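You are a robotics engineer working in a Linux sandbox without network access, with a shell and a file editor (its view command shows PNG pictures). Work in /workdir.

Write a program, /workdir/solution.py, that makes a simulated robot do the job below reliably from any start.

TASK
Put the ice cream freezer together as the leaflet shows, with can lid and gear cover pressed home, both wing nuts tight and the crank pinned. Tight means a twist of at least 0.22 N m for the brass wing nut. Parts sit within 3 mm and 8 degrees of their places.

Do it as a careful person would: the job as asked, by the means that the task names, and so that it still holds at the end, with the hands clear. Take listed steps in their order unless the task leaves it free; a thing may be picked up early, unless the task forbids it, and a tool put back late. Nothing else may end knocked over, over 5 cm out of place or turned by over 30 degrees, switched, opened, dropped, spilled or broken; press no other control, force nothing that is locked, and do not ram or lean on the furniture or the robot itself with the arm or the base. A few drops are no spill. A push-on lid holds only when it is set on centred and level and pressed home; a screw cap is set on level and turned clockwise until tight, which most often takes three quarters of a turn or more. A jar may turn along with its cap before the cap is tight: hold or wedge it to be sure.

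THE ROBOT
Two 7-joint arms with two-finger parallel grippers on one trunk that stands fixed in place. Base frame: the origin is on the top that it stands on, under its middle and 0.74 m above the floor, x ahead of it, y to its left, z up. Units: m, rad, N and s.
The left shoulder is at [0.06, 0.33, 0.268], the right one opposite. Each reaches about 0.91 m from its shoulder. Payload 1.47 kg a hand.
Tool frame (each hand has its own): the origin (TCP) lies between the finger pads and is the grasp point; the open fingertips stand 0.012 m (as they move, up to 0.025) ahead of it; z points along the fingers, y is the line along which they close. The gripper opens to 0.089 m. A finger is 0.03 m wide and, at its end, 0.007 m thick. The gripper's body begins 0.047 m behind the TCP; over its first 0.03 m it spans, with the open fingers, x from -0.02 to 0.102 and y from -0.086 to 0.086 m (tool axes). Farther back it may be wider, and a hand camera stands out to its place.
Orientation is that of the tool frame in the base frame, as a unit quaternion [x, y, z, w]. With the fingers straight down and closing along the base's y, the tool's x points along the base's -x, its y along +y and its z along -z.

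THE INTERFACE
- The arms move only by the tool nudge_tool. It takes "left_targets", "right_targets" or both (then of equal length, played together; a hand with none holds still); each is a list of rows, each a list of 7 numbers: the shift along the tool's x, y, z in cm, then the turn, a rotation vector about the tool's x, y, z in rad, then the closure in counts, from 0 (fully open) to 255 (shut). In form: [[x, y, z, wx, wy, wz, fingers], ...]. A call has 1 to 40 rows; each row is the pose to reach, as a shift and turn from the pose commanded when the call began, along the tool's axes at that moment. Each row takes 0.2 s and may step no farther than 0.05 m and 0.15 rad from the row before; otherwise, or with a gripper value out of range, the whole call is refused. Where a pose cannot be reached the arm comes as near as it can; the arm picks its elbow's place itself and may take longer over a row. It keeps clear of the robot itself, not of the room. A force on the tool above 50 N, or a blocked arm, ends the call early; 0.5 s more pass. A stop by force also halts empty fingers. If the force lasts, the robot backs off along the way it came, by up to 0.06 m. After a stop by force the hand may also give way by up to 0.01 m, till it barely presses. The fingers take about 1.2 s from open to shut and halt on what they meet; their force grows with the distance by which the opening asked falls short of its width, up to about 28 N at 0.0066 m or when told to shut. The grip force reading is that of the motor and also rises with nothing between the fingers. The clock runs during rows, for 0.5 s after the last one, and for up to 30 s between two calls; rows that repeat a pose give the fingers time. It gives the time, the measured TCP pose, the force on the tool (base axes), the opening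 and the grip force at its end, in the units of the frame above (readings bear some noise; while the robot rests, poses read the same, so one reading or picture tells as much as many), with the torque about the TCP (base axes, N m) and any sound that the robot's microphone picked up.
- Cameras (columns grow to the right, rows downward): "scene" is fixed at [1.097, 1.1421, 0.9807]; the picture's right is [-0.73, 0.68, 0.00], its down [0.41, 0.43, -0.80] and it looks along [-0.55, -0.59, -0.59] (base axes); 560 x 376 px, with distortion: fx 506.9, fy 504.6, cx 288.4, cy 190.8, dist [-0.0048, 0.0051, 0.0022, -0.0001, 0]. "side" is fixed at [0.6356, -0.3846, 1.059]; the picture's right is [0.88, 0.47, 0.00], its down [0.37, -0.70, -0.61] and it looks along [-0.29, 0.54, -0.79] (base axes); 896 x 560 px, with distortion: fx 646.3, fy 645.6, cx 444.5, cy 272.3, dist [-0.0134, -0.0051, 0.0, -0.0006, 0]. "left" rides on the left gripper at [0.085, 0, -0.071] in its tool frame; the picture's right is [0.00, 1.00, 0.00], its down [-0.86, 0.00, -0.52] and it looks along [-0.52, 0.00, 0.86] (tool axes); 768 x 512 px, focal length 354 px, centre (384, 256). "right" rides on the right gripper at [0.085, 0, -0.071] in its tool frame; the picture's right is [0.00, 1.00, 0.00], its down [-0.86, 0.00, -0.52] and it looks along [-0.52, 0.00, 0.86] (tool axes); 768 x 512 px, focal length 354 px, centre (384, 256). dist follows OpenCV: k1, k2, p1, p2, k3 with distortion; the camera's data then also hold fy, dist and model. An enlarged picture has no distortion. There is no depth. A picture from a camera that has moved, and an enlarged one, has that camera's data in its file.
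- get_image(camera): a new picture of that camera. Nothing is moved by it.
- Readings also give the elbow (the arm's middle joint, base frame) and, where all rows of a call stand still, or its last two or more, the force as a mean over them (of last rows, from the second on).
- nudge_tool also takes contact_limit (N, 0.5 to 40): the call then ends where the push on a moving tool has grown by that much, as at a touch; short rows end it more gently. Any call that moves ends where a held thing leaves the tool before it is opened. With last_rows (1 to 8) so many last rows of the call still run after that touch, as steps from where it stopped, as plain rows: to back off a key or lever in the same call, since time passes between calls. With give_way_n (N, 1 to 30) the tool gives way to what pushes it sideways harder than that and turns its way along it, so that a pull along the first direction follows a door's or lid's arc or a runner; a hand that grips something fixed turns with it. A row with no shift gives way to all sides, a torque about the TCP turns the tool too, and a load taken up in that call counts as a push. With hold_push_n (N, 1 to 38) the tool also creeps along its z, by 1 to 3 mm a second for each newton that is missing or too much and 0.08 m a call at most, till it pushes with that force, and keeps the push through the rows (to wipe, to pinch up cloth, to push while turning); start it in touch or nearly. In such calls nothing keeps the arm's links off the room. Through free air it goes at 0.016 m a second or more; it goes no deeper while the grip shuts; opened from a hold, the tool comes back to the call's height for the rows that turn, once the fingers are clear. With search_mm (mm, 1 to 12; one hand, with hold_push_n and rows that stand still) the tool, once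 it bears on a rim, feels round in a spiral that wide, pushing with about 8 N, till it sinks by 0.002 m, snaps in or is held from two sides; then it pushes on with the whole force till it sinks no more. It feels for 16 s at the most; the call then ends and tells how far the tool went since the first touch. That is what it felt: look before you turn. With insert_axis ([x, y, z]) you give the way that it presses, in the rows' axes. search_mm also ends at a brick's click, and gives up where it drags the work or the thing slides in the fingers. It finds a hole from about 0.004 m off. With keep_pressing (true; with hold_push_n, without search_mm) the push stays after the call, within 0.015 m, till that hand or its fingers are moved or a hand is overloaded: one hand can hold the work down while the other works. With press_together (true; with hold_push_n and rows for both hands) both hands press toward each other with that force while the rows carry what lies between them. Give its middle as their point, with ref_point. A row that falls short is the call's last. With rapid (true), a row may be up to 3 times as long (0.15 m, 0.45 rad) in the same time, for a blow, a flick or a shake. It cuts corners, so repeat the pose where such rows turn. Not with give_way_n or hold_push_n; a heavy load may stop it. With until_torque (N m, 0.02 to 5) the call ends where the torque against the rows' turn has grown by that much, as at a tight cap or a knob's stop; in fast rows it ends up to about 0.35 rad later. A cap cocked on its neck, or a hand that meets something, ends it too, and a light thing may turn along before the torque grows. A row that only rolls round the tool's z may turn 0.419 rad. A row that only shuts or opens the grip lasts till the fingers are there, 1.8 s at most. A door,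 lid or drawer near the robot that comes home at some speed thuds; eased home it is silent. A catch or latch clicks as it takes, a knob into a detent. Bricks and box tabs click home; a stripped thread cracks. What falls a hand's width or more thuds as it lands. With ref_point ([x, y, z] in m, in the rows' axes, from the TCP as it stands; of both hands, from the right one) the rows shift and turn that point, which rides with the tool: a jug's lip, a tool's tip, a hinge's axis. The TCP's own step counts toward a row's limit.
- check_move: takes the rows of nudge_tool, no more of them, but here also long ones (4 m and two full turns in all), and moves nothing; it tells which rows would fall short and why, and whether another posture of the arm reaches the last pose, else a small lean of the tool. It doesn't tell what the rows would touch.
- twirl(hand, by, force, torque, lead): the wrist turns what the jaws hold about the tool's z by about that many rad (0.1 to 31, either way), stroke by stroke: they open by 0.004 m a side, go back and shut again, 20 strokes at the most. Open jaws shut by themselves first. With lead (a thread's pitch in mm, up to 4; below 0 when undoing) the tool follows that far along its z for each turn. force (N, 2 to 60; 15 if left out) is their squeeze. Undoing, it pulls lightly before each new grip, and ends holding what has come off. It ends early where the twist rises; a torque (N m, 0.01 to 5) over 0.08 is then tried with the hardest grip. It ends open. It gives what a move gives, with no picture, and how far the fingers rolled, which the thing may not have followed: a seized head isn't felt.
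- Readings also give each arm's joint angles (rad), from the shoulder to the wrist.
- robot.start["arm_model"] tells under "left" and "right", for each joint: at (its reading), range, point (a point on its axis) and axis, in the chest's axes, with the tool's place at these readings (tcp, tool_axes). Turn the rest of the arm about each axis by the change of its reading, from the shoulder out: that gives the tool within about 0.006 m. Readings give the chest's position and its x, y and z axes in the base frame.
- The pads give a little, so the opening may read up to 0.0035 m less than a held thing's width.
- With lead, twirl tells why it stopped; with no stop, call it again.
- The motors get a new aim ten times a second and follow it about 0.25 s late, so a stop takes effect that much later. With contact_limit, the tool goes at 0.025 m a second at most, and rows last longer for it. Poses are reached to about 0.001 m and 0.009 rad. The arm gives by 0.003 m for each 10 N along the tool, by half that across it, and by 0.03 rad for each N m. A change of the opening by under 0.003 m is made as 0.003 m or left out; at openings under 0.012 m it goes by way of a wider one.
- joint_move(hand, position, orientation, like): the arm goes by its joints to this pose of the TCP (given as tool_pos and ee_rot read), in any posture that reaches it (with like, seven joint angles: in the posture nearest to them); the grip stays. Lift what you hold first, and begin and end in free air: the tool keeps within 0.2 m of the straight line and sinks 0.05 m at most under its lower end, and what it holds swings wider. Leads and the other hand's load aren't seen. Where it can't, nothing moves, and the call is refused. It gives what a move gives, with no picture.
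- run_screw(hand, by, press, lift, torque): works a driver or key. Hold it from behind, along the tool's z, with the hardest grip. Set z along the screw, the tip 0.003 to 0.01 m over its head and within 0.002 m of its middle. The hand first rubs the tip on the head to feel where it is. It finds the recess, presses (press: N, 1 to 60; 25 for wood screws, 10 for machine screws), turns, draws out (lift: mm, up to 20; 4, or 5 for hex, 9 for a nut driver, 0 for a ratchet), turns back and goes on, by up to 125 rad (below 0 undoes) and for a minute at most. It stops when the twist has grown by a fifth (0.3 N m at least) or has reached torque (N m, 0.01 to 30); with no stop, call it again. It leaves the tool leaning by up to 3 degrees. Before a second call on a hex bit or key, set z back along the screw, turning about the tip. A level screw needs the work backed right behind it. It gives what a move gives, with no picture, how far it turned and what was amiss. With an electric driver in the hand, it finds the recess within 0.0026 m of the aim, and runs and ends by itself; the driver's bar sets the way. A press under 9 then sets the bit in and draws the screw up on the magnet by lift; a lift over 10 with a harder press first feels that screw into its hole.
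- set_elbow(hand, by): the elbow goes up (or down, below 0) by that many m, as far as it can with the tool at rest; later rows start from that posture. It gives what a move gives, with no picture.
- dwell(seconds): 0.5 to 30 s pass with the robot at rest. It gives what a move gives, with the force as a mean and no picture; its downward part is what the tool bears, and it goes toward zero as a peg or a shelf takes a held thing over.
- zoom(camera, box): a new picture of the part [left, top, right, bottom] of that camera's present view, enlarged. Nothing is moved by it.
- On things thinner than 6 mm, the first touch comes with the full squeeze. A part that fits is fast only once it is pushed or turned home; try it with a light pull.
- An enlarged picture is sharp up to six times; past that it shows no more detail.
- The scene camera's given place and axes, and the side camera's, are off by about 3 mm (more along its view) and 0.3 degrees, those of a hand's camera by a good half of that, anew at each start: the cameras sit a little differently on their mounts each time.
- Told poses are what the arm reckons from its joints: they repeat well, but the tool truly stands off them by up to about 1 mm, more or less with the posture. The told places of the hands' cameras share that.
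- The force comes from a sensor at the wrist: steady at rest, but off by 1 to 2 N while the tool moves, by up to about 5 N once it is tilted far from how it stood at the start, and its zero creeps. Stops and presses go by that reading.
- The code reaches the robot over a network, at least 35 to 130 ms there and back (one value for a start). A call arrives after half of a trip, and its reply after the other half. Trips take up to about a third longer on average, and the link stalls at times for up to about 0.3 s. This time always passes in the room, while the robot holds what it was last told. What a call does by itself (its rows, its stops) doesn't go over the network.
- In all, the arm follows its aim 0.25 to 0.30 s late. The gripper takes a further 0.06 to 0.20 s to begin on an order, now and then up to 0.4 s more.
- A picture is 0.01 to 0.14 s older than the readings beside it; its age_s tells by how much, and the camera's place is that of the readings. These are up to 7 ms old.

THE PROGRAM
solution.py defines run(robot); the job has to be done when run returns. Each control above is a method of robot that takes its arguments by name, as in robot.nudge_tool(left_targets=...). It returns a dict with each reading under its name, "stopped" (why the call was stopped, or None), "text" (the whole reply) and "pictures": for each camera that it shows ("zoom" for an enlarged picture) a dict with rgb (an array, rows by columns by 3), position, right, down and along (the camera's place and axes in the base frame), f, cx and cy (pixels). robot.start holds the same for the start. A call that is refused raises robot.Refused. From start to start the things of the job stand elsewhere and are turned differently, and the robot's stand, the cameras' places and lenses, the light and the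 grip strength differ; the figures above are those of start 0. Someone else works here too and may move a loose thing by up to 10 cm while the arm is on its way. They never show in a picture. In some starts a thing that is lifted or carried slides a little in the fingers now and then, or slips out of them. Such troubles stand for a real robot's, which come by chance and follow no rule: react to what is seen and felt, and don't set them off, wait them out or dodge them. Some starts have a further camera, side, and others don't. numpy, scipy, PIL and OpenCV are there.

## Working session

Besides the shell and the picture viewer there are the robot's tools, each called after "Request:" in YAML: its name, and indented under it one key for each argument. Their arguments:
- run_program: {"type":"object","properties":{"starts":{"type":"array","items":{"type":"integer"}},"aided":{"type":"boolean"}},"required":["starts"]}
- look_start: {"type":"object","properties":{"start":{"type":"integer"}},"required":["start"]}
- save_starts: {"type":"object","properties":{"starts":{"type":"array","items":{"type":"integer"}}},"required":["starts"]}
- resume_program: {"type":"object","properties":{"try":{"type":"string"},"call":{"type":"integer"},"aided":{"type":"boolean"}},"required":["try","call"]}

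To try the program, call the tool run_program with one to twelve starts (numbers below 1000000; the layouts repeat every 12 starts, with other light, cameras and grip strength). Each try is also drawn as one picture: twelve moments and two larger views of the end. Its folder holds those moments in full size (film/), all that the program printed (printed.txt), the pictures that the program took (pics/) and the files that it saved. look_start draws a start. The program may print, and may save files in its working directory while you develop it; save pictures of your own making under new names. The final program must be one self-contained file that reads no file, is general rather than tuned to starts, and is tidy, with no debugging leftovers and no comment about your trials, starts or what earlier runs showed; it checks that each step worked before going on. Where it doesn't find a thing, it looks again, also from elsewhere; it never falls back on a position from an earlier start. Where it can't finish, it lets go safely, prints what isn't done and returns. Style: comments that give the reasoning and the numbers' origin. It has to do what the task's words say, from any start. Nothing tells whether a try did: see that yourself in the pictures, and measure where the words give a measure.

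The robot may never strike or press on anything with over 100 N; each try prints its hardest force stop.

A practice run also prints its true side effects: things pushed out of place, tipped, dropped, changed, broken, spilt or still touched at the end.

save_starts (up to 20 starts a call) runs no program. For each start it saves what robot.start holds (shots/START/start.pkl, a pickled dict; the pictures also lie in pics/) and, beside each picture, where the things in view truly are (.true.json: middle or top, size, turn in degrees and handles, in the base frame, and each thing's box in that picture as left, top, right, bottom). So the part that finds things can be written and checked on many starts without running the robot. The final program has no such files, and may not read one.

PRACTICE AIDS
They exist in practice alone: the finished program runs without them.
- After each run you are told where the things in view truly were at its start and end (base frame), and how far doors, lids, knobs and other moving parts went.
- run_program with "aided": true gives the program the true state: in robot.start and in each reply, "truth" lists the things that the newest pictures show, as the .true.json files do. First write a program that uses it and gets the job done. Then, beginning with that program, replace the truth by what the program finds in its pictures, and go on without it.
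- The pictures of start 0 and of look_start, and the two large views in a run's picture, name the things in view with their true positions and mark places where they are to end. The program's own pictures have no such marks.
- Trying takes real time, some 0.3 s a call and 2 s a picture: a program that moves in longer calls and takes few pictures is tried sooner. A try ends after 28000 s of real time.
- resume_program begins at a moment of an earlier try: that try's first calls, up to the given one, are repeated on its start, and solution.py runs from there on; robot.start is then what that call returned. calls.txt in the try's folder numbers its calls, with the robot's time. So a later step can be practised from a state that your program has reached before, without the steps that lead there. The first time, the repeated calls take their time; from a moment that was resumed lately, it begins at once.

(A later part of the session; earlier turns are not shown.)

```bash
cd /workdir; cat src/d_arm.py src/e_hand.py
```

```text
# ---------------------------------------------------------------------------
# The robot's own body
# ---------------------------------------------------------------------------

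OPEN = 0.0888                       # the fingers' widest opening
# The hand camera's pose in the tool frame, as the robot's description gives it.
MOUNT = move(.085, 0, -.071) @ turn(-EY * 31.13 * DEG) @ turn(EZ * 90 * DEG)

# The links as chains of balls, sized from pictures of the arm: link, first and
# last middle, radius (mm) and count. They hold for the right arm with all joints
# at zero, from the middle of its foot; the left arm is its mirror image.
LINKS = [(0, (0, 0, 25), (0, 0, 25), 68, 1), (0, (0, 0, 70), (0, 0, 220), 49, 6),
         (1, (0, 0, 267), (0, 30, 267), 52, 2),
         (2, (0, 75, 264), (0, 75, 360), 49, 4), (2, (0, 97, 262), (0, 97, 360), 47, 4),
         (2, (0, 45, 380), (0, 0, 385), 50, 2), (2, (0, 0, 430), (0, 0, 430), 46, 1),
         (3, (0, 0, 470), (25, 30, 550), 47, 3), (3, (52, 30, 560), (52, 30, 560), 47, 1),
         (4, (52, -60, 560), (-25, -50, 600), 47, 3), (4, (-25, -40, 630), (-25, 0, 740), 47, 3),
         (5, (-25, 0, 770), (-25, 35, 903), 44, 4),
         (6, (-25, -15, 903), (-101, 0, 898), 46, 3), (6, (-101, 0, 940), (-70, 0, 935), 42, 2)]

# The trunk: a mast that leans back from a plate on a round foot (x, y, z, radius).
TRUNK = np.array([(0, 0, 15, 52), *((x, 0, 80, 42) for x in (-90, -45, 0, 45)),
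                  *((-25 - .233 * h, 0, 100 + h, 28) for h in range(30, 900, 35))]) * MM


def fingertip(width):
    """How far the fingertips stand ahead of the TCP: they swing on links 0.055 m long."""
    return math.sqrt(.055 ** 2 - (width / 2 - .0089) ** 2) - .030


def hand_balls(width):
    """The hand as balls (x, y, z, radius) in the tool frame."""
    half, tip = width / 2 / MM, fingertip(width) / MM
    side = [(x, half + 3.5, tip - z, 3.5) for x in (-12.5, -4, 4, 12.5) for z in (3.5, 11, 19, 27, 35)]
    side += [(0, half + 6, tip - z, 7.5) for z in (19, 29, 39)]
    side += [(0, half + 11, tip - 48, 10), (0, half + 22, tip - 59, 11), (0, 44 + .76 * half, -44 - .55 * half, 10)]
    side += [(x, y, -55, 10) for x in (-15, 15) for y in (14, 43)]
    side += [(0, 28, -74, 28), (0, 22, -105, 33), (0, 16, -135, 39), (-52, 13, -88, 8), (-52, 13, -110, 8)]
    middle = [(94, 0, -80, 21), (70, 0, -98, 11), (50, 0, -112, 11), (0, 0, -170, 42)]
    return np.array(side + [(x, -y, z, r) for x, y, z, r in side] + middle) * MM


@functools.cache
def hand_shape(width):
    """What of the hand may hide things from its camera, a little oversized."""
    half, tip = width / 2 / MM, fingertip(width) / MM
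    side = [box(-16, 16, half - .5, half + 8.5, tip - 42, tip), box(-10, 10, half, half + 14, tip - 45, tip - 11),
            put(prism([(half, tip - 36), (half + 17, tip - 38), (58 + .76 * half, -40 - .55 * half), (8, -60)],
                      -16, 16)[..., [2, 0, 1]])]
    return Shape(*(('hand', put(faces, by=a)) for faces in side for a in (0, 180)),
                 ('hand', box(-27, 27, -55, 55, -100, -44)))


class FingerLines:
    """The four straight pieces of each open finger's outline, for checking the camera's mount."""

    def __init__(self):
        lines = np.array([((-14.05, 44.4, -26), (-14.05, 44.4, 6)), ((-12, 44.4, 10.05), (12, 44.4, 10.05)),
                          ((15, 47, 10.3), (15, 50.5, 10.3)), ((15, 52.15, -6), (15, 52.15, 8))]) * MM
        self.ends = np.concatenate([lines, lines * (1, -1, 1)])
        self.sides = np.tile([EX, -EX], (len(self.ends), 1, 1))
        self.sharp = np.ones(len(self.ends), bool)
        self.faces = np.zeros((0, 3, 3))
        self.middle, self.radius = MOUNT[:3, 3], 0


class Chain:
    """One arm's kinematics, for many postures at once."""

    def __init__(self, start, side):
        model = start['arm_model'][side]
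        chest = move(*start['chest position'])
        chest[:3, :3] = np.array(start['chest axes']).T
        points, axes = apply(chest, model['point']), unit(np.array(model['axis']) @ chest[:3, :3].T)
        tool = move(*apply(chest, model['tcp']))
        tool[:3, :3] = Rotation.from_matrix(chest[:3, :3] @ np.array(model['tool_axes']).T).as_matrix()
        for i, angle in enumerate(model['at']):         # turn every joint back to zero
            back = displaced(np.eye(4), np.r_[0, 0, 0, -angle * axes[i]], points[i])
            points[i + 1:], axes[i + 1:] = apply(back, points[i + 1:]), axes[i + 1:] @ back[:3, :3].T
            tool = back @ tool
        self.points, self.axes, self.tool = points, axes, tool
        self.low, self.high = np.array(model['range']).T
        self.cross = np.cross(np.eye(3), axes[:, None])
        self.mirror = np.sign(axes[0, 2])
        self.foot = points[0] * (1, 1, 0)
        balls = [(k, np.add(a, share * np.subtract(b, a)) * (1, self.mirror, 1) * MM + self.foot, r * MM)
                 for k, a, b, r, n in LINKS for share in np.linspace(0, 1, n)]
        self.link, self.middles, self.radii = (np.array(x) for x in zip(*balls))

    def frames(self, Q):
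        """How each of the eight links is moved from the zero posture."""
        step = np.tile(np.eye(4), (len(Q), 7, 1, 1))
        step[..., :3, :3] += (np.sin(Q)[..., None, None] * self.cross
                              + (1 - np.cos(Q))[..., None, None] * (self.cross @ self.cross))
        step[..., :3, 3] = self.points - (step[..., :3, :3] @ self.points[..., None])[..., 0]
        out = np.tile(np.eye(4), (len(Q), 8, 1, 1))
        for i in range(7):
            out[:, i + 1] = out[:, i] @ step[:, i]
        return out

    def pose(self, q):
        return self.frames(q[None])[0, 7] @ self.tool

    def balls(self, Q):
        """The middles of the links' balls, and the tool's poses."""
        F = self.frames(Q)
        links = F[:, self.link]
        return np.einsum('nkij,kj->nki', links[..., :3, :3], self.middles) + links[..., :3, 3], F[:, 7] @ self.tool

    def solve(self, T, Q, rounds):
        """Postures near Q that reach T, by the least joint motion as the robot does it, and which ones do."""
        for k in range(rounds + 1):
            F = self.frames(Q)
            tool = F[:, 7] @ self.tool
            spin = Rotation.from_matrix(T[:3, :3] @ tool[:, :3, :3].transpose(0, 2, 1)).as_rotvec()
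            miss = np.c_[T[:3, 3] - tool[:, :3, 3], .2 * spin]
            size = norm(miss)
            if k == rounds or size.max() < 5e-5:
                return Q, size < 3e-4
            axes = np.einsum('nkij,kj->nki', F[:, :7, :3, :3], self.axes)
            points = np.einsum('nkij,kj->nki', F[:, :7, :3, :3], self.points) + F[:, :7, :3, 3]
            J = np.concatenate([np.cross(axes, tool[:, None, :3, 3] - points), .2 * axes], 2)
            damping = (1e-5 + .002 * size + .05 * size ** 2)[:, None, None] * np.eye(6)
            step = (J @ np.linalg.solve(J.transpose(0, 2, 1) @ J + damping, miss[..., None]))[..., 0]
            step *= np.minimum(1, .5 / (np.abs(step).max(1, keepdims=True) + 1e-9))
            Q = np.clip(Q + step, self.low + .06, self.high - .06)

    def seeds(self, T):
        """Elbow-up postures that point roughly at T, with the shoulder and wrist turned in several ways."""
        toward = self.mirror * heading(T[:3, 3] - .2 * T[:3, 2] - self.foot)
        Q = np.array([(toward + swing, -.25, -.8 * swing, 1.8, roll, bend, 0)
                      for swing in (-1.5, -1.1, -.7, -.35, 0, .35, .7, 1.1, 1.5)
                      for roll, bend in ((0, 1.5), (1.3, 1.3), (-1.3, 1.3), (0, 0))])
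        Q = np.clip(Q, self.low + .1, self.high - .1)
        have = (self.frames(Q)[:, 7] @ self.tool)[:, :3, :3].transpose(0, 2, 1) @ T[:3, :3]
        roll = np.arctan2(have[:, 1, 0] - have[:, 0, 1], have[:, 0, 0] + have[:, 1, 1])
        Q[:, 6] = roll * np.sign(self.axes[6] @ self.tool[:3, 2])
        other = Q[np.abs(Q[:, 6]) > 2.2]
        other[:, 6] -= 2 * math.pi * np.sign(other[:, 6])
        return np.clip(np.concatenate([Q, other]), self.low + .1, self.high - .1)


class Room:
    """What one arm has to keep clear of: things, the wall, the trunk and the other arm in a given posture."""

    def __init__(self, arm, things, other_joints):
        self.chain, self.wall = arm.chain, arm.job.wall
        self.tree = cKDTree(np.concatenate([apply(T, shape.cloud()[0]) for shape, T in things] + [[-9 * EZ]]),
                            balanced_tree=False)
        other = arm.other.chain
        middles, tool = other.balls(other_joints[None])
        far = hand_balls(OPEN)
        far = far[far[:, 3] > .007]
        self.bodies = np.r_[TRUNK, np.c_[middles[0], other.radii], np.c_[apply(tool[0], far[:, :3]), far[:, 3] + .015]]
        self.hand = far

    def holding(self, width, shape=None, hold=None):
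        """The same room for the hand at an opening, and with a shape at the pose hold in it."""
        room = copy.copy(self)
        room.hand = hand_balls(width)
        if shape is not None:
            points = shape.cloud()[0]
            points = points[np.unique(np.round(points / (shape.radius / 7)), axis=0, return_index=True)[1]]
            room.hand = np.r_[room.hand, np.c_[apply(hold, points), np.zeros(len(points))]]
        return room

    def _near(self, middles, radii):
        return self.tree.query(middles, distance_upper_bound=radii.max() + .04)[0] - radii

    def hand_gap(self, tools, table=0.0):
        """The least distance from the hand and its load to the things and to the height table."""
        tools, radii = np.asarray(tools), self.hand[:, 3]
        middles = self.hand[:, :3] @ tools[:, :3, :3].transpose(0, 2, 1) + tools[:, None, :3, 3]
        gaps = np.minimum(self._near(middles, radii), middles[..., 2] - radii - table)
        return np.minimum(gaps.min(1), .04)

    def arm_gap(self, Q):
        """The least spare distance of the links from everything, and of the hand from the robot."""
        chain = self.chain
        middles, tools = chain.balls(Q)
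        link, radii = chain.link, chain.radii
        hand = self.hand[:, :3] @ tools[:, :3, :3].transpose(0, 2, 1) + tools[:, None, :3, 3]

        def apart(a, ra, b, rb):
            square = (a ** 2).sum(-1)[..., None] + (b ** 2).sum(-1)[..., None, :] - 2 * a @ np.swapaxes(b, -1, -2)
            return (np.sqrt(np.maximum(square, 0)) - ra[:, None] - rb).min((1, 2))

        moving, outer, inner = link >= 2, link >= 5, link <= 2
        # The shoulder link's shape is known best, so it needs the least allowance.
        allowance = np.where(link[moving] == 2, .004, .012)
        gaps = [(self._near(middles[:, moving], radii[moving]) - allowance).min(1),
                (middles[:, outer, 2] - radii[outer]).min(1) - .02,
                apart(middles[:, moving], radii[moving], self.bodies[:, :3], self.bodies[:, 3]) - .025,
                apart(hand, self.hand[:, 3], self.bodies[:, :3], self.bodies[:, 3]) - .015,
                apart(middles[:, outer], radii[outer], middles[:, inner], radii[inner]) - .015,
                apart(hand, self.hand[:, 3], middles[:, link <= 4], radii[link <= 4]) - .012]
        # The railing behind the table is 0.39 m high, and its posts are higher.
        beyond = np.concatenate([middles[:, moving], hand], 1)
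        size = np.r_[radii[moving], self.hand[:, 3]]
        for normal, offset in self.wall:
            gaps.append((beyond @ normal - offset - size + np.clip(beyond[..., 2] - size - .41, 0, .06)).min(1))
        return np.minimum(np.min(gaps, 0), .04)

    def postures(self, poses, now, start=None):
        """The best posture from which the tool can go straight through poses: (cost, first, last) or None."""
        chain = self.chain
        # Stretched out, the arm holds the point 0.25 m behind the TCP 0.72 m from its shoulder.
        if any(norm(apply(T, -.25 * EZ) - chain.points[1]) > .72 for T in poses):
            return None
        Q = np.r_[chain.seeds(poses[0]), now[None]] if start is None else start[None]
        Q, good = chain.solve(poses[0], Q, 25)
        Q = Q[good]
        Q = Q[np.unique(np.round(Q / .12).astype(int), axis=0, return_index=True)[1]]
        first, cost = Q, np.zeros(len(Q))
        for T in poses[:1] + line(poses, .05, .4):
            if not len(Q):
                return None
            before = Q
            Q, good = chain.solve(T, Q, 6)
            gap = self.arm_gap(Q)
            spare = np.minimum(Q - chain.low, chain.high - Q).min(1)
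            good &= (gap > 0) & (spare > .09) & (Q[:, 3] > .3) & (np.abs(Q - before).max(1) < .6)
            # Dear are a tight fit, a joint near its end, a stretched elbow and an elbow far to the side.
            here = (3 * np.clip(1 - gap / .03, 0, 1) ** 2 + 4 * np.clip(1 - spare / .45, 0, 1) ** 2
                    + 4 * np.clip(.8 - Q[:, 3], 0, 1) + 2 * np.abs(np.sin(Q[:, 1]) * Q[:, 2]) + .15 * np.abs(Q[:, 4]))
            Q, first, cost = Q[good], first[good], np.maximum(cost, here)[good]
        if not len(Q):
            return None
        # With the upper arm upright the robot cannot tell the first joint's share from the third's.
        cost = cost + .25 * np.abs(first - now).max(1) + .15 * np.abs(first - now).sum(1) + (np.abs(first[:, 1]) < .05)
        k = cost.argmin()
        return cost[k], first[k], Q[k]

    def route(self, a, b):
        """Postures from a to b with free straight ways between them (two growing trees), or None."""
        chain, rng = self.chain, np.random.default_rng(0)
        ends = np.array([a, b])
        arm_ends, hand_ends = self.arm_gap(ends), self.hand_gap(chain.balls(ends)[1])

        def free(p, q):
            """The share of the way from p to q that is free."""
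            share = np.linspace(0, 1, int(np.abs(q - p) @ (.7, .7, .5, .5, .3, .3, .2) / .02) + 2)
            Q = p + share[:, None] * (q - p)
            # Close to its ends a way need not be freer than they are.
            off = norm(Q[:, None] - ends)
            bad = ((self.arm_gap(Q) < np.minimum(.004, (arm_ends - .001 + .02 * off).min(1)))
                   | (self.hand_gap(chain.balls(Q)[1]) < np.minimum(.025, (hand_ends - .002 + .04 * off).min(1))))
            return share[max(bad.argmax() - 2, 0)] if bad.any() else 1

        if free(a, b) == 1:
            return [a, b]
        trees = [[[a]], [[b]]]
        for tree in trees:                  # going straight up first is most often the way out
            for _ in range(4):
                last = tree[-1][-1]
                Q, good = chain.solve(move(z=.06) @ chain.pose(last), last[None], 10)
                if good[0] and free(last, Q[0]) == 1:
                    tree.append(tree[-1] + [Q[0]])

        def grow(tree, goal):
            branch = min(tree, key=lambda way: norm(way[-1] - goal))
            share = free(branch[-1], goal)
            if share > 0:
                tree.append(branch + [branch[-1] + share * (goal - branch[-1])])
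            return share

        pairs = sorted(((p, q) for p in trees[0] for q in trees[1]), key=lambda pair: len(pair[0]) + len(pair[1]))
        way = next((p + q[::-1] for p, q in pairs if free(p[-1], q[-1]) == 1), None)
        for k in range(0 if way else 500):
            goal = trees[0][rng.integers(len(trees[0]))][-1], trees[1][rng.integers(len(trees[1]))][-1]
            goal = goal[0] + rng.random(7) * (goal[1] - goal[0]) + rng.normal(size=7) * (.15 + k / 800)
            goal = np.clip(goal, chain.low + .1, chain.high - .1)
            if grow(trees[k % 2], goal) > 0 and grow(trees[1 - k % 2], trees[k % 2][-1][-1]) == 1:
                way = trees[0][-1] + trees[1][-1][-2::-1]
                break
        if way is None:
            return None
        short = [0]
        while short[-1] < len(way) - 1:
            short.append(next(k for k in range(len(way) - 1, short[-1], -1)
                              if k == short[-1] + 1 or free(way[short[-1]], way[k]) == 1))
        return [way[k] for k in short]


# ---------------------------------------------------------------------------
# Moving and looking
# ---------------------------------------------------------------------------

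def counts(width):
    """The closure for an opening, from the gripper's own readings."""
    return float(np.interp(width, (0, .0187, .030, .0439, .0668, OPEN), (255, 201, 169, 128, 64, 0)))


class Arm:
    """One arm with its hand and camera."""

    def __init__(self, job, side):
        self.job, self.side = job, side
        self.chain = Chain(job.robot.start, side)
        self.other = None
        self.aim = self.pose                # the pose last commanded: rows count from it
        self.closure = counts(self.width)
        self.mount = MOUNT
        self.held = None                    # name of the part in the hand
        self.hold = None                    # its pose in the tool frame
        self.grip = None                    # the grip by which it was taken
        self.rest = self.joints             # the posture in which it waits for the other arm

    def read(self, name):
        return np.array(self.job.state[f'{self.side}_{name}'])

    @property
    def pose(self):
        T = move(*self.read('tool_pos'))
        T[:3, :3] = Rotation.from_quat(self.read('ee_rot')).as_matrix()
        return T

    @property
    def joints(self):
        return self.read('joint angles')

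    @property
    def width(self):
        return min(max(float(self.read('width')), 0), OPEN)

    @property
    def force(self):
        return self.read('wrist_force')

    def room(self, without=(), parked=False):
        """The room for the hand as it is; parked counts on the other arm being parked."""
        things = [(SHAPES[name], T) for name, T in self.job.places.items() if name not in (*without, self.held)]
        room = Room(self, things, self.other.rest if parked else self.other.joints)
        return room.holding(self.width, SHAPES.get(self.held), self.hold)

    def _settle(self, aim):
        """Note what is commanded now: aim, unless the tool has ended clearly elsewhere."""
        off = inv(aim) @ self.pose
        # The arm gives by 0.3 mm for each N, and by 0.03 rad for each N m.
        near = (norm(off[:3, 3]) < .0025 + .00035 * norm(self.force)
                and norm(rotvec(off)) < .025 + .035 * norm(self.read('ft_torque')))
        self.aim = aim if near else self.pose

    def _check_load(self):
        if self.held and self.width < self.grip.width - .0045:
            name, self.held = self.held, None
            self.job.places[name] = self.pose @ self.hold
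            raise Lost(name)

    def play(self, poses, **options):
        """Go through poses, one row each; returns the reply."""
        for first in range(0, len(poses), 40):
            steps = [inv(self.aim) @ T for T in poses[first:first + 40]]
            rows = [[*map(float, T[:3, 3] * 100), *map(float, rotvec(T)), self.closure] for T in steps]
            reply = self.job.call('nudge_tool', **{f'{self.side}_targets': rows}, **options)
            if reply['stopped'] or 'hold_push_n' in options:
                self.aim = self.pose
                break
            self._settle(poses[first:first + 40][-1])
        self._check_load()
        return reply

    def glide(self, *goals, step=.03, spin=.12, **options):
        """Go straight through the goals, in rows of at most step (m) and spin (rad)."""
        return self.play(line([self.aim, *goals], min(step, .015) if self.held else step, spin), **options)

    def jaws(self, width):
        self.closure = counts(width)
        return self.play([self.aim])

    def travel(self, goal):
        """Bring the arm to the posture goal through free air."""
        for attempt in range(4):
            # The robot may settle on a neighbouring posture; asking a third time would not change that.
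            if attempt > 1 and norm(self.pose[:3, 3] - self.chain.pose(goal)[:3, 3]) < .005:
                return
            way = self.room().route(self.joints, goal)
            if way is None:
                raise Trouble(f'the {self.side} arm finds no free way')
            if all((self._carry if self.held else self._swing)(a, b) for a, b in zip(way, way[1:])):
                return
        raise Trouble(f'the {self.side} arm does not get where it should')

    def _swing(self, a, b):
        """One straight way in joint space, in pieces that the robot takes as they are."""
        T = self.chain.pose(b)
        path = self.chain.balls(np.linspace(a, b, 9))[1][:, :3, 3]
        bow = norm(path - np.linspace(path[0], path[-1], 9)).max()
        if bow > .1 or path[:, 2].min() < path[[0, -1], 2].min() - .025:
            return self._swing(a, (a + b) / 2) and self._swing((a + b) / 2, b)
        try:
            reply = self.job.call('joint_move', hand=self.side, position=T[:3, 3].tolist(), like=b.tolist(),
                                  orientation=Rotation.from_matrix(T[:3, :3]).as_quat().tolist())
        except self.job.robot.Refused as refusal:
            raise Trouble(f'the {self.side} arm refuses a way: {refusal}') from None
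        self._settle(T)
        self._check_load()
        if reply['stopped']:
            raise Trouble(f'the {self.side} arm was stopped on its way: {reply["stopped"]}')
        return np.abs(self.joints - b).max() < .15

    def _carry(self, a, b):
        """The same way with a load: slowly, by rows. These let the elbow drift, so it is set right now and then."""
        tools = self.chain.balls(np.linspace(a, b, 21))[1]
        pace = max(max(norm(B[:3, 3] - A[:3, 3]) / .018, norm(rotvec(inv(A) @ B)) / .08) for A, B in zip(tools, tools[1:]))
        way = np.linspace(a, b, int(max(20 * pace, np.abs(b - a).max() / .1)) + 2)[1:]
        rows, posture = [], self.joints
        for k, planned in enumerate(way, 1):
            rows.append(self.chain.pose(planned))
            posture = self.chain.solve(rows[-1], posture[None], 6)[0][0]
            if k == len(way) or np.abs(posture - planned).max() > .15:
                if self.play(rows)['stopped']:
                    raise Trouble(f'the {self.side} arm was stopped on its way')
                if np.abs(self.joints - planned).max() > .05 and not self._swing(self.joints, planned):
                    return False
                rows, posture = [], self.joints
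        return True

    def picture(self, points=None, rim=.006):
        """A view from the hand camera; given points, one enlarged to show them and a rim round them."""
        if points is None:
            picture = self.job.call('get_image', camera=self.side)['pictures'][self.side]
        else:
            lens = self.job.robot.start['pictures'][self.side]
            size = np.array(lens['rgb'].shape[1::-1])
            p = apply(inv(self.pose @ self.mount), np.atleast_2d(points))
            depth = np.maximum(p[:, 2:], .03)
            pixels, extra = lens['f'] * p[:, :2] / depth + (lens['cx'], lens['cy']), lens['f'] * rim / depth
            low, high = np.clip((pixels - extra).min(0), 0, size), np.clip((pixels + extra).max(0), 0, size)
            half = size / 2 * np.clip(((high - low) / size).max(), 1 / 6, 1)
            if half[0] > .45 * size[0]:
                return self.picture()
            middle = np.clip((low + high) / 2, half, size - half)
            window = [int(round(x)) for x in (*(middle - half), *(middle + half))]
            picture = self.job.call('zoom', camera=self.side, box=window)['pictures']['zoom']
        return self.view(self.pose, picture)

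    def view(self, tool, picture=None):
        """The camera's view with the tool at a pose; without a picture it only tells what would be seen."""
        view = View(picture or self.job.robot.start['pictures'][self.side], tool @ self.mount)
        view.blockers = [(hand_shape(round(self.width, 3)), tool)]
        view.robot = np.r_[TRUNK, self.other.body(), self.body()[:len(self.chain.link)][self.chain.link < 5]]
        return view

    def body(self):
        """The arm and its hand as balls."""
        hand = hand_balls(self.width)
        return np.r_[np.c_[self.chain.balls(self.joints[None])[0][0], self.chain.radii],
                     np.c_[apply(self.pose, hand[:, :3]), hand[:, 3]]]

    def things(self, tool, without):
        """The shapes and poses of all things but one, with the tool at a pose."""
        places = {**self.job.places, **({self.held: tool @ self.hold} if self.held else {})}
        return [(SHAPES[name], T) for name, T in places.items() if name != without]

    def calibrate(self):
        """Find how the camera truly sits on the hand from the outline of the open fingers."""
        fingers = FingerLines()
        views = [self.picture(apply(self.pose, lines.reshape(-1, 3))) for lines in (fingers.ends[:4], fingers.ends[4:])]
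        for view in views:
            view.place(self.mount)
            view.blockers, view.robot = [], view.robot[:0]
        # The mount is off by some 1 mm across the view, 2 mm along it and 2 mrad.
        T, quality = fit(fingers, np.eye(4), views, (.0012, .0012, .0025, .002, .002, .002), axes=MOUNT[:3, :3])
        if quality.mean() > .5:
            self.mount = inv(T) @ self.mount
        return quality.mean() > .5
```

```bash
cd /workdir; cat src/f_parts.py src/g_plan.py
```

```text
# ---------------------------------------------------------------------------
# How each part rests, how it may be held and where it belongs
# ---------------------------------------------------------------------------

def pointing(yaw, lean=0.0):
    """Fingers down, the camera on the side that yaw points to; lean swings the hand to that side."""
    return turn(EZ * yaw) @ turn(EY * lean) @ turn(EX * math.pi)


def at(x=0, y=0, z=0, about=EZ, by=0):
    """A pose from mm and degrees."""
    return move(x * MM, y * MM, z * MM) @ turn(about * by * DEG)


def turns(count):
    return [at(by=360 * k / count) for k in range(count)]


@dataclass(eq=False)
class Grip:
    pose: np.ndarray                # of the tool, in the part's frame
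    width: float                    # of the part between the fingers
    spare: float                    # how much wider they open to take it
    final: bool                     # whether it can be fitted like this
    cost: float


def grips(point, yaw, leans, width, reach=0, shift=0, spare=16, final=True, cost=0.0):
    """Grips on point (a pose) from above, leaning toward yaw, with the camera on either side.

    The fingertips pass the point by reach, and their middle line passes it shift to the side (mm).
    """
    slide = move(shift * MM, 0, reach * MM - fingertip(width * MM))
    return [Grip(point @ pointing(yaw * DEG, lean * DEG) @ slide @ roll, width * MM, spare * MM, final, cost)
            for lean in leans for roll in turns(2)]


@dataclass
class Part:
    rests: list                     # poses in which it lies still on the table
    twins: list                     # turns that leave it as it is
    grips: list
    base: str = None                # the thing that it is fitted to
    seats: list = None              # where it may end, in the frame of that thing
    way_in: np.ndarray = None       # from its seat back to where it is clear of the others
    entry: float = None             # how far before its seat it has to be in line
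    marks: list = None              # groups of points on the base to aim by, one picture each
    threaded: bool = False          # whether it has to find the dasher's shaft first
    slack: float = .004             # how far short of its seat a light push may leave it
    let_go: float = .006            # how far the fingers may open there


def anyhow(x, y, z):
    """A seat in which the part may be turned any way."""
    return [at(x, y, z) @ T for T in turns(12)]


def circle(x, y, z, radius):
    return np.array([(at(x, y, z) @ T @ at(radius))[:3, 3] for T in turns(8)])


def stud(x):
    return np.r_[circle(x, 0, 220, 6), circle(x, 0, 211, 12)]


def nut(x):
    # It is turned by its hub. It is stood up by its wing tips, which lie only 9 mm over the
    # table before and 17 mm after, so a corner of the pads has to take them.
    return Part([at(), at(z=9, about=EX, by=90)], turns(2),
                grips(at(z=2.5), 0, [0], 18)[:1] + grips(at(z=17), 90, [20, 28], 47.5, 5, 9, 12, final=False)
                + grips(at(z=17), 90, [90], 47.5, 7, spare=12, final=False),
                'tub', anyhow(x, 0, 209.7), .03 * EZ, .0097, [stud(x)], slack=.012)


UPRIGHT = [at()]
ROUND = turns(12)
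HANDLE = at(0, 48, -80, EX, -90)
STUDS, CAN_RIM, HOUSING = [stud(-106), stud(106)], [circle(0, 0, 156, 48)], [circle(0, 0, 33, 30)]
SHAFT_END = circle(0, 0, 206, 6)
SQUARE = [np.r_[circle(0, 127, 27, 9), circle(0, 112, 33, 9)]]
PARTS = {
    'tub': Part(UPRIGHT, [at()], [grip for yaw in (45, 67.5, 112.5, 135, 225, 247.5, 270, 292.5, 315)
                                  for grip in grips(at(by=yaw - 90) @ at(0, 87, 170, EX, -4), 0, [0], 10.5, spare=24)]),
    # The can is wider than the jaws open, so it is taken by its wall.
    'can': Part(UPRIGHT, ROUND, grips(at(0, 45.3, 132), 0, [0], 5.5, spare=20),
                'tub', anyhow(0, 0, 24), .205 * EZ, .18, STUDS),
    'dasher': Part([at(z=31.8, about=EY, by=90) @ at(by=45)], turns(4),
                   grips(at(z=184), 45, [22, 32, 55, 68], 8.5, 12, spare=20),
                   'can', anyhow(0, 0, 4), .21 * EZ, .151, CAN_RIM),
    'lid': Part(UPRIGHT, ROUND, grips(at(z=14), 0, [0], 28)[:1], 'can', anyhow(0, 0, 146), .09 * EZ, .064, CAN_RIM, True, .005),
    # The frame weighs 4 N, with its middle 23 mm toward the tube. It would swing in a grip on the round housing.
    'frame': Part(UPRIGHT, [at()], grips(at(0, 46, 12.5), 90, [0], 21.6, spare=8)
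                  + grips(at(0, 46, 17.5), 90, [20], 21.6, spare=8, cost=2)
                  + [grip for x in (-47, 47) for grip in grips(at(x, 0, 1.5), 0, [0], 25.8, spare=12, cost=3)],
                  'tub', [at(z=200)], .06 * EZ, .034, STUDS, True),
    'nut 1': nut(-106),
    'nut 2': nut(106),
    # Only the thin first 11 mm of the fingers fit into the housing beside the gear's hub.
    'gear': Part(UPRIGHT, ROUND, grips(at(z=17.5), 0, [0], 20)[:1],
                 'frame', anyhow(0, 0, 4), .055 * EZ, .03, HOUSING, True),
    'cover': Part(UPRIGHT, ROUND, grips(at(z=19.5), 0, [0], 16.5)[:1], 'frame', anyhow(0, 0, 26), .03 * EZ, .006, HOUSING),
    # The crank is stood up by its handle, so that its hub can then be taken by the sides.
    'crank': Part([at(z=9.9, about=EX, by=96)] + [at(z=13, about=EY, by=by) for by in (90, -90)], [at()],
                  grips(at(), 90, [65], 23.7, 1, -3) + grips(at(), 90, [45], 23.7, -1, -4, cost=.5)
                  + [grip for yaw in (0, 180) for lean, reach, shift in ((45, 4, 6), (65, 4, 2), (90, 9, 0))
                     for grip in grips(HANDLE, yaw, [lean], 23, reach, shift, final=False)],
                  'frame', [at(0, 109.5, 20.3)], .052 * EY, .0355, SQUARE),
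    # The fingertips have to stay above the crank's hub, 6 mm over the shaft.
    'pin': Part(UPRIGHT, ROUND, grips(at(z=30.5), 0, [0], 12.2)[:1],
                'frame', anyhow(0, 126.6, 3.6), .04 * EZ, .0227, SQUARE),
}
ORDER = [name for name in PARTS if name != 'tub']
PARTS['leaflet'], PARTS['block'] = Part(UPRIGHT, [at()], []), Part(UPRIGHT, turns(4), [])

# The order of the search, large things first so that they can be masked, and the least score
# of each: some two thirds of what it scores in plain view, and more than other things reach.
LEAST = {'tub': 1, 'can': 1.4, 'leaflet': 1, 'frame': 1.1, 'lid': 1.3, 'dasher': .85, 'crank': 1.1,
         'cover': 1.2, 'gear': 1.15, 'nut 1': .65, 'nut 2': .65, 'pin': .8, 'block': 1.45}


# ---------------------------------------------------------------------------
# Planning: which hand takes a part how, and where it changes its grip
# ---------------------------------------------------------------------------

BACK = .07          # from this far behind a grip the camera has it in the middle of its picture

# One arm's visit to a pose of the part: from posture, the tool goes straight to tool.
Visit = namedtuple('Visit', 'cost arm grip posture tool')


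def best(visits):
    return min(filter(None, visits), key=lambda visit: visit.cost, default=None)


class Planner:
    """Plans the moves of one part among the things as they stand now."""

    def __init__(self, job, name):
        self.job, self.name = job, name
        self.part, self.shape = PARTS[name], SHAPES[name]
        self.rooms = {arm: arm.room([name], parked=True) for arm in job.arms}
        self.known = {}

    def _visit(self, arm, grip, tool, spare, way_in, picking, stroke=0.0):
        """The empty hand comes or goes along its own z, the full one along way_in."""
        room = self.rooms[arm]
        empty = [tool @ move(z=-BACK), tool]
        full = [tool, move(*way_in) @ tool]
        turning = [tool @ turn(EZ * stroke * share) for share in (0, .5, 1)] if stroke else [tool]
        shut, wide = room.holding(grip.width), room.holding(grip.width + spare)
        if shut.hand_gap([tool])[0] < 0:
            return None
        # The table's height is known better than any thing's place, hence 0.01 m to its credit.
        gap = min(wide.hand_gap(line(empty, .012, 1) + line(turning, 1, .3), -.01).min(),
                  shut.hand_gap(line(full, .012, 1), -.01).min())
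        if gap < .0005:
            return None
        poses = empty + full[1:] if picking else full[::-1] + turning[1:] + [turning[-1] @ move(z=-.05)]
        found = room.holding(grip.width + spare).postures(poses, arm.joints)
        if found is None:
            return None
        return Visit(found[0] + grip.cost + 3 * max(1 - gap / .012, 0) ** 2, arm, grip, found[1], tool)

    def take(self, arm, grip, T):
        return best(self._visit(arm, grip, T @ twin @ grip.pose, grip.spare, .04 * EZ, True) for twin in self.part.twins)

    def lay(self, arm, grip, T):
        """Setting the part down on the table at T."""
        room = self.rooms[arm].holding(grip.width, self.shape, inv(grip.pose))
        tools = [T @ twin @ grip.pose for twin in self.part.twins[:4]]
        return best(self._visit(arm, grip, tool, grip.spare, .04 * EZ, False)
                    for tool in tools if room.hand_gap([tool], -1)[0] > .008)

    def seat(self, arm, grip):
        """Fitting the part."""
        base = self.job.places[self.part.base]
        stroke = math.pi if self.name.startswith('nut') else 0.0
        return best(self._visit(arm, grip, base @ T @ grip.pose, .003, base[:3, :3] @ self.part.way_in, False, stroke)
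                    for T in self.part.seats)

    def _once(self, method, *arguments):
        key = method, *(x.tobytes() if isinstance(x, np.ndarray) else x for x in arguments)
            self.known[key] = method(*arguments)

    def stops(self, T):
        """Poses on the table at which the part may wait for a new grip: where it lies, then on open spots."""
        here = apply(T, self.shape.middle) * (1, 1, 0)
        poses = [yaw @ move(*-apply(rest, self.shape.middle) * (1, 1, 0)) @ rest for yaw in turns(12) for rest in self.part.rests]
        poses.sort(key=lambda pose: norm(rotvec(pose @ inv(T))))
        return [move(*spot) @ pose for spot in [here] + self.job.spots(self.name, here) for pose in poses]

    def hops(self, T, count):
        """The cheapest way found from T to the seat in count hops: (cost, first take, its end), or None."""
        ways = []
        pairs = [(arm, grip) for arm in self.job.arms for grip in self.part.grips if grip.final or count > 1]
        if count == 1:
            for arm, grip in pairs:
                take = self._once(self.take, arm, grip, T)
                end = take and self._once(self.seat, arm, grip)
                if end:
                    ways.append((take.cost + end.cost, take, None))
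        else:
            takes = sorted(filter(None, (self._once(self.take, *pair, T) for pair in pairs)), key=lambda take: take.cost)
            for stop in self.waiting if takes else ():
                for take in takes[:6]:
                    end = self._once(self.lay, take.arm, take.grip, stop)
                    rest = end and self._once(self.hops, stop, count - 1)
                    if rest:
                        # The grips that cannot fit the part are the least secure, so their ways should be short.
                        far = norm(end.tool[:3, 3] - take.tool[:3, 3]) + .15 * norm(rotvec(inv(end.tool) @ take.tool))
                        ways.append((take.cost + end.cost + rest[0] + 6 * far, take, stop))
                    if end:
                        break
                if len(ways) >= (8 if count == self.depth else 2):
                    break
        return min(ways, key=lambda way: way[0], default=None)

    def plan(self):
        """The first hop of a good way: how to take the part, and where to set it down (None: its seat)."""
        T = self.job.places[self.name]
        self.waiting, ways = self.stops(T), []
        for self.depth in (1, 2, 3):
            way = self.hops(T, self.depth)
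            ways += [way] if way else []
            if ways and min(way[0] for way in ways) < 4.5 * self.depth + 5:
                break
        if not ways:
            raise Trouble(f'no hand can take the {self.name} to its place')
        return min(ways, key=lambda way: way[0])
```

```bash
cd /workdir; cat src/h_job.py src/i_work.py
```

```text
# ---------------------------------------------------------------------------
# The job
# ---------------------------------------------------------------------------

# Points on the table and camera places from which each hand sees its half of the reachable table.
LOOKOUTS = {'right': [((.33, -.1), (.4, -.17, .55)), ((.15, .1), (.24, .05, .55)), ((.38, .2), (.45, .15, .58))],
            'left': [((.45, .42), (.45, .42, .52)), ((.22, .62), (.28, .64, .5))]}


class Job:
    def __init__(self, robot):
        self.robot, self.state = robot, robot.start
        self.places = {}
        self.wall = [(EX, -.14)]            # until it is known, nothing low goes far behind the feet
        self.table = None
        self.arms = self.left, self.right = Arm(self, 'left'), Arm(self, 'right')
        self.left.other, self.right.other = self.right, self.left

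    def call(self, name, **arguments):
        reply = getattr(self.robot, name)(**arguments)
        if 'left_tool_pos' in reply:
            self.state = reply
        return reply

    def take_stock(self):
        """Work out from the things' places where there is table, and where the wall may be."""
        ahead = self.places['tub'][:3, 0]
        feet = [arm.chain.foot for arm in self.arms]
        self.table = Delaunay(np.array([T[:3, 3] for T in self.places.values()] + feet)[:, :2])
        # The wall is behind both the leaflet's stand and the arms' feet.
        backs = [ahead @ foot - .07 for foot in feet]
        if 'leaflet' in self.places:
            backs.append((apply(self.places['leaflet'], [(-.193, y, 0) for y in (-.21, .21)]) @ ahead).min())
        self.wall = [(ahead, min(backs))]

    def spots(self, name, near, count=5):
        """Open spots on the table, in easy reach."""
        grid = np.mgrid[-.2:.9:.02, -.6:.9:.02, 0:1].reshape(3, -1).T
        grid = grid[self.table.find_simplex(grid[:, :2]) >= 0]
        things = np.concatenate([apply(T, SHAPES[other].cloud()[0][::5]) for other, T in self.places.items()
                                 if other != name] + [TRUNK[:5, :3]]) * (1, 1, 0)
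        free = cKDTree(things).query(grid)[0] - SHAPES[name].radius
        reach = np.min([norm(grid - arm.chain.foot) for arm in self.arms], 0)
        merit = np.minimum(free, .1) - .5 * np.clip(np.abs(reach - .38) - .08, 0, 1) - .12 * norm(grid - near)
        merit[(free < .02) | (reach < .2)] = -9
        spots = []
        while len(spots) < count and merit.max() > -9:
            spots.append(grid[merit.argmax()])
            merit[norm(grid - spots[-1]) < .12] = -9
        return spots

    def choose_rests(self):
        """Waiting postures: upper arm upright, hand high on the arm's own side, shoulder bulge off the tub."""
        tub = self.places['tub']
        for arm in self.arms:
            mirror = arm.chain.mirror
            out = heading(tub[:3, 0]) - mirror * 60 * DEG if arm is self.left else -30 * DEG
            shoulder = heading(tub[:3, 3] - arm.chain.foot) - 10 * DEG if arm is self.left else out
            arm.rest = np.array([mirror * shoulder, -.15, mirror * (out - shoulder), 1.6, 0, 1.5, 0])

    # -- finding things ----------------------------------------------------

    def fixed_views(self):
        """Enlarged quarters of the fixed cameras' pictures; unlike the whole ones they are undistorted."""
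        views = []
        for camera in sorted(set(self.robot.start['pictures']) - {'left', 'right'}):
            height, width = self.robot.start['pictures'][camera]['rgb'].shape[:2]
            for u, v in ((0, 0), (.45, 0), (0, .45), (.45, .45)):
                window = [int(x) for x in (u * width, v * height, (u + .55) * width, (v + .55) * height)]
                views.append(View(self.call('zoom', camera=camera, box=window)['pictures']['zoom']))
                views[-1].robot = np.r_[TRUNK, self.left.body(), self.right.body()]
        return views

    def overlook(self, arm, point, eye):
        """A wide view of point with the camera at eye; None if the arm cannot get there."""
        along = unit(np.subtract(point, eye))
        camera = move(*eye) @ turn(np.cross(-EZ, along) / np.sinc(math.acos(-along[2]) / math.pi)) @ turn(EX * math.pi)
        room = arm.room().holding(OPEN)
        tools = [camera @ roll @ inv(arm.mount) for roll in turns(8)]
        found = [room.postures([tool], arm.joints) for tool in tools if room.hand_gap([tool])[0] > .03]
        for _, posture, _ in sorted(filter(None, found), key=lambda found: found[0])[:2]:
            if arm.room().route(arm.joints, posture):
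                arm.travel(posture)
                arm.jaws(OPEN)
                return arm.picture()
        return None

    def detect(self, name, views, low=(-.2, -.6), high=(.9, .9)):
        """Search the views for a thing and note its place; returns whether it was found."""
        shape, part = SHAPES[name], PARTS[name]
        self.places.pop(name, None)
        things = [(SHAPES[other], T) for other, T in self.places.items()]
        taken = [apply(T, other.middle) for other, T in things if other.radius < .07] + [9 * EZ]
        views = [view.among(things) for view in views]
        rated = []
        for score, T in search(shape, part.rests, part.twins, views, low, high):
            if score > LEAST[name] and norm(apply(T, shape.middle) - taken).min() > .02:
                some = clearest(shape, T, views, 3)
                shift = max(shape.radius / 22, .003)
                T, quality = fit(shape, T, some, (shift, shift, .001, .01, .01, .08), count=120)
                paint = painted(shape, T, some)
                if some and quality.mean() > .25 and (paint > .45 or name == 'block'):
                    rated.append((score / 2 + quality.mean() + paint, T))
        if rated:
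            self.places[name] = max(rated, key=lambda pair: pair[0])[1]
        if rated and name == 'tub':         # only its pad tells its two ways round apart
            pad = Shape(('steel', PAD))
            self.places[name] = max((self.places[name] @ T for T in turns(2)), key=lambda T: painted(pad, T, views))
        return bool(rated)

    def look_round(self, arm, lookouts):
        return list(filter(None, (self.overlook(arm, (*point, 0), eye) for point, eye in lookouts)))

    def survey(self):
        """Find the things, and draw the tub away from the left arm before that arm stirs."""
        views = self.fixed_views() + [arm.picture() for arm in self.arms] + self.look_round(self.right, LOOKOUTS['right'])
        for name in LEAST:
            self.detect(name, views)
        if 'tub' not in self.places:
            raise Trouble('the tub is not to be seen')
        self.take_stock()
        views = [view.among([(SHAPES['tub'], self.places['tub'])]) for view in views]
        self.make_room()
        self.choose_rests()
        self.park(self.right)
        views += self.look_round(self.left, LOOKOUTS['left'])
        for name in list(LEAST)[1:]:
            self.detect(name, views)
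        self.take_stock()

    def find(self, name):
        """Look for a thing round its last place, from more and more sides, then all over the table."""
        last = self.places.pop(name, None)
        if last is not None:
            middle, views = apply(last, SHAPES[name].middle) * (1, 1, 0), []
            for arm in sorted(self.arms, key=lambda arm: norm(arm.pose[:3, 3] - middle)):
                for side in (0, -EX, -EY, EX, EY):
                    eye = middle + .13 * side + (.36 + SHAPES[name].middle[2]) * EZ
                    views += filter(None, [self.overlook(arm, middle, eye)])
                    if len(views) > 1 and self.detect(name, views, middle - .15, middle + .15):
                        return
                self.park(arm)
        views = self.fixed_views()
        for arm in self.arms:
            self.park(arm.other)
            views += self.look_round(arm, LOOKOUTS[arm.side])
        if not self.detect(name, views):
            raise Trouble(f'the {name} is not to be seen')

    def make_room(self):
        """Slide the tub by its rim to where both studs can be worked on."""
        arm, now, goal = self.right, self.places['tub'], self.tub_move()
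        if np.allclose(now, goal):
            return
        planner = Planner(self, 'tub')
        both = [(planner.take(arm, grip, now), planner.take(arm, grip, goal)) for grip in planner.part.grips]
        visit = best(a._replace(cost=a.cost + b.cost) for a, b in both if a and b)
        if visit:
            self.fetch('tub', visit)
            arm.glide(goal @ inv(arm.hold), step=.004, spin=.03, contact_limit=25)
            self.release(arm, visit.grip.spare)
            self.locate(arm, 'tub')

    def tub_move(self):
        """Where the tub should stand so that the shoulders and a turning hand clear its studs.

        The shoulder's bulge sweeps 0.135 m round the foot at a wing nut's height, and the wings
        add 0.024 m. The move stays within the 0.05 m and 30 degrees that count as in place.
        """
        tub, feet = self.places['tub'], np.array([arm.chain.foot for arm in self.arms])
        others = {name: apply(T, SHAPES[name].cloud()[0]) for name, T in self.places.items() if name != 'tub'}
        points = np.concatenate([*others.values(), [9 * EX]])
        # The tub's wall widens by 1 in 15 from a radius of 0.083 m.
        walls = .083 + points[:, 2] / 15
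        handles = np.array([apply(T, PARTS[name].grips[-1].pose[:3, 3] if name == 'dasher' else SHAPES[name].middle)
                            for name, T in self.places.items() if name in ORDER] + [9 * EX])

        def cost(step, spin):
            T = move(*step) @ tub @ turn(EZ * spin)
            gaps = [(norm((points - tub[:3, 3] - share * step)[:, :2]) - walls).min() for share in (0, .5, 1)]
            if min(gaps) < min(.008, gaps[0]):
                return np.inf
            ends = apply(T, [(-.106, 0, 0), (.106, 0, 0), (0, .14, 0)])
            tight = np.clip((.168, .168, .19) - norm(ends[:, None] - feet).min(1), 0, 1).sum()
            crowded = np.clip(.17 - norm((handles - T[:3, 3])[:, :2]), 0, 1)
            return tight + 6 * crowded @ crowded + .05 * norm(step) + .01 * abs(spin) + .008 * bool(norm(step) or spin)

        moves = [(size * T[:3, 0], spin * DEG) for size in (0, .015, .03, .042) for T in turns(18 if size else 1)
                 for spin in (0, -12, 12, -24, 24)]
        step, spin = min(moves, key=lambda both: cost(*both))
        return move(*step) @ tub @ turn(EZ * spin)

    # -- measuring ---------------------------------------------------------

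    def measure(self, arm, name, views, spread, **options):
        """Fit a thing's shape to views (each with the tool's pose); returns its pose and the fit's quality."""
        guess = arm.pose @ arm.hold if name == arm.held else self.places[name]
        return fit(SHAPES[name], guess, [view.among(arm.things(tool, name)) for view, tool in views], spread, **options)

    def snap(self, arm, points, rim=.006):
        return arm.picture(points, rim), arm.pose

    def locate(self, arm, name, views=()):
        """Measure a standing thing from where the hand is; returns the views used."""
        corners = apply(self.places[name], SHAPES[name].faces.reshape(-1, 3))
        views = [*views, self.snap(arm, corners, .012)]
        spin = 1e-4 if PARTS[name].twins is ROUND else .06
        T, quality = self.measure(arm, name, views, (.003, .003, .0007, .01, .01, spin))
        if quality[-1] < .3:
            raise Lost(name)
        self.places[name] = T
        return views

    def inspect(self, arm):
        """Measure how the held part sits between the fingers; returns whether it could be made out."""
        name, tool = arm.held, arm.pose
        view = arm.picture(apply(tool @ arm.hold, SHAPES[name].faces.reshape(-1, 3))).among(arm.things(tool, name))
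        pads, rated = .01 * EZ, []
        # Most often it has hardly stirred; a slide or a swing has to earn belief by a better fit.
        for swung, slide, swing, doubt in [(0, .0006, .015, 0), (0, .003, .08, .08)] + [
                (swung, .004, .08, .15) for swung in (.18, -.18, .36, -.36, .54, -.54)]:
            if swung and max(rated)[0] > .45:
                break
            guess = displaced(arm.hold, np.r_[0, 0, 0, swung * EY], pads)
            T, quality = fit(SHAPES[name], tool @ guess, [view], (slide, .0005, slide, .01, swing, .01),
                             axes=tool[:3, :3], pivot=apply(inv(guess), pads))
            rated.append((quality[0] - doubt, len(rated), T))
        if max(rated)[0] > .25:
            arm.hold = inv(tool) @ max(rated)[2]
        return max(rated)[0] > .25

    def vantages(self, arm, name, marks):
        """Two poses near the tool's from which the camera sees the marks well, and from different sides."""
        start, room = arm.aim, arm.room()
        points = np.concatenate(marks)
        options = []
        for shift in np.mgrid[-2:3, -2:3, 0:2].reshape(3, -1).T * .04:
            tool = move(*shift) @ start
            view = arm.view(tool)
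            seen = view.sees(points, arm.things(tool, None))
            rays = points - view.eye
            options.append((np.mean(seen * np.minimum(.13 / norm(rays), 1)) - .3 * norm(shift), unit(rays), tool))
        chosen = []
        for _ in range(2):
            def merit(option):
                apart = norm(np.cross(option[1], chosen[0][1])).mean() if chosen else 1
                return option[0] * min(apart, .5)
            for option in sorted(options, key=merit, reverse=True)[:25]:
                way = [chosen[0][2] if chosen else start, option[2], start]
                if (room.hand_gap(line(way, .015, 1)).min() > min(.008, room.hand_gap([start])[0] - .002)
                        and room.postures([start] + way, arm.joints, arm.joints)):
                    chosen.append(option)
                    break
            if not chosen:
                return [start]
        return [option[2] for option in chosen]

    def sight(self, arm, name, marks, more=()):
        """Measure a standing thing round its marks with this arm, so that the arm's own errors cancel."""
        start, T = arm.aim, self.places[name]
        groups = [apply(T, mark) for mark in marks]
        views = []
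        for tool in self.vantages(arm, name, groups + list(more)):
            arm.glide(tool)
            views += [self.snap(arm, group) for group in groups + list(more)
                      if arm.view(tool).sees(group, arm.things(tool, None)).mean() > .2]
        arm.glide(start)
        spin = 1e-4 if PARTS[name].twins is ROUND else .02
        self.places[name], quality = self.measure(arm, name, views, (.002, .002, .001, .003, .003, spin),
                                                  pivot=np.concatenate(marks).mean(0))
        return views

    # -- handling ----------------------------------------------------------

    def park(self, arm):
        if np.abs(arm.joints - arm.rest).max() > .15:
            arm.travel(arm.rest)

    def fetch(self, name, visit):
        """Take a thing as the visit plans it, after two looks on the way down; returns the tool's pose."""
        arm, grip = visit.arm, visit.grip
        relative = inv(self.places[name]) @ visit.tool
        arm.jaws(grip.width + grip.spare)
        arm.travel(visit.posture)
        views = self.locate(arm, name)
        arm.glide(self.places[name] @ relative @ move(z=-.035))
        self.locate(arm, name, views)
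        tool = self.places[name] @ relative
        if arm.glide(tool, step=.004, contact_limit=6)['stopped']:
            arm.glide(arm.aim @ move(z=-.05))
            raise Trouble(f'the fingers meet something beside the {name}')
        arm.jaws(0)
        if not -.0045 < arm.width - grip.width < .003:
            arm.jaws(grip.width + grip.spare)
            arm.glide(arm.aim @ move(z=-.05))
            raise Trouble(f'the fingers miss the {name}')
        arm.held, arm.hold, arm.grip = name, inv(arm.pose) @ self.places[name], grip

    def lift(self, arm):
        arm.glide(move(z=.04) @ arm.aim, step=.01)
        self.inspect(arm)

    def release(self, arm, spare):
        """Open the fingers by spare and draw them back."""
        self.places[arm.held], arm.held = arm.pose @ arm.hold, None
        arm.jaws(arm.grip.width + spare)
        arm.glide(arm.aim @ move(z=-.02), step=.005)
        arm.glide(arm.aim @ move(z=.02 - BACK))

    def as_held(self, arm):
        return Grip(inv(arm.hold), arm.grip.width, arm.grip.spare, arm.grip.final, 0)

    def lay(self, arm, stop):
        """Set the held part down on the table at the pose stop."""
        name = arm.held
        visit = Planner(self, name).lay(arm, self.as_held(arm), stop)
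        if visit is None:
            raise Trouble(f'the {name} cannot be set down as it is held')
        stop = visit.tool @ arm.hold
        arm.travel(visit.posture)
        self.inspect(arm)
        tool = stop @ inv(arm.hold)
        arm.glide(move(z=.006) @ tool, step=.015)
        arm.glide(move(z=-.003) @ tool, step=.001, contact_limit=3, )
        self.release(arm, arm.grip.spare)
        self.places[name] = stop

    def bring(self, name):
        """Get the part into a hand in a grip in which it can be fitted; returns that arm."""
        for _ in range(6):
            _, take, stop = Planner(self, name).plan()
            self.park(take.arm.other)
            try:
                self.fetch(name, take)
            except Lost:
                take.arm.glide(take.arm.aim @ move(z=-.04))
                self.find(name)
                continue
            self.lift(take.arm)
            if stop is None:
                return take.arm
            self.lay(take.arm, stop)
        raise Trouble(f'the {name} does not come to lie as it is needed')
```

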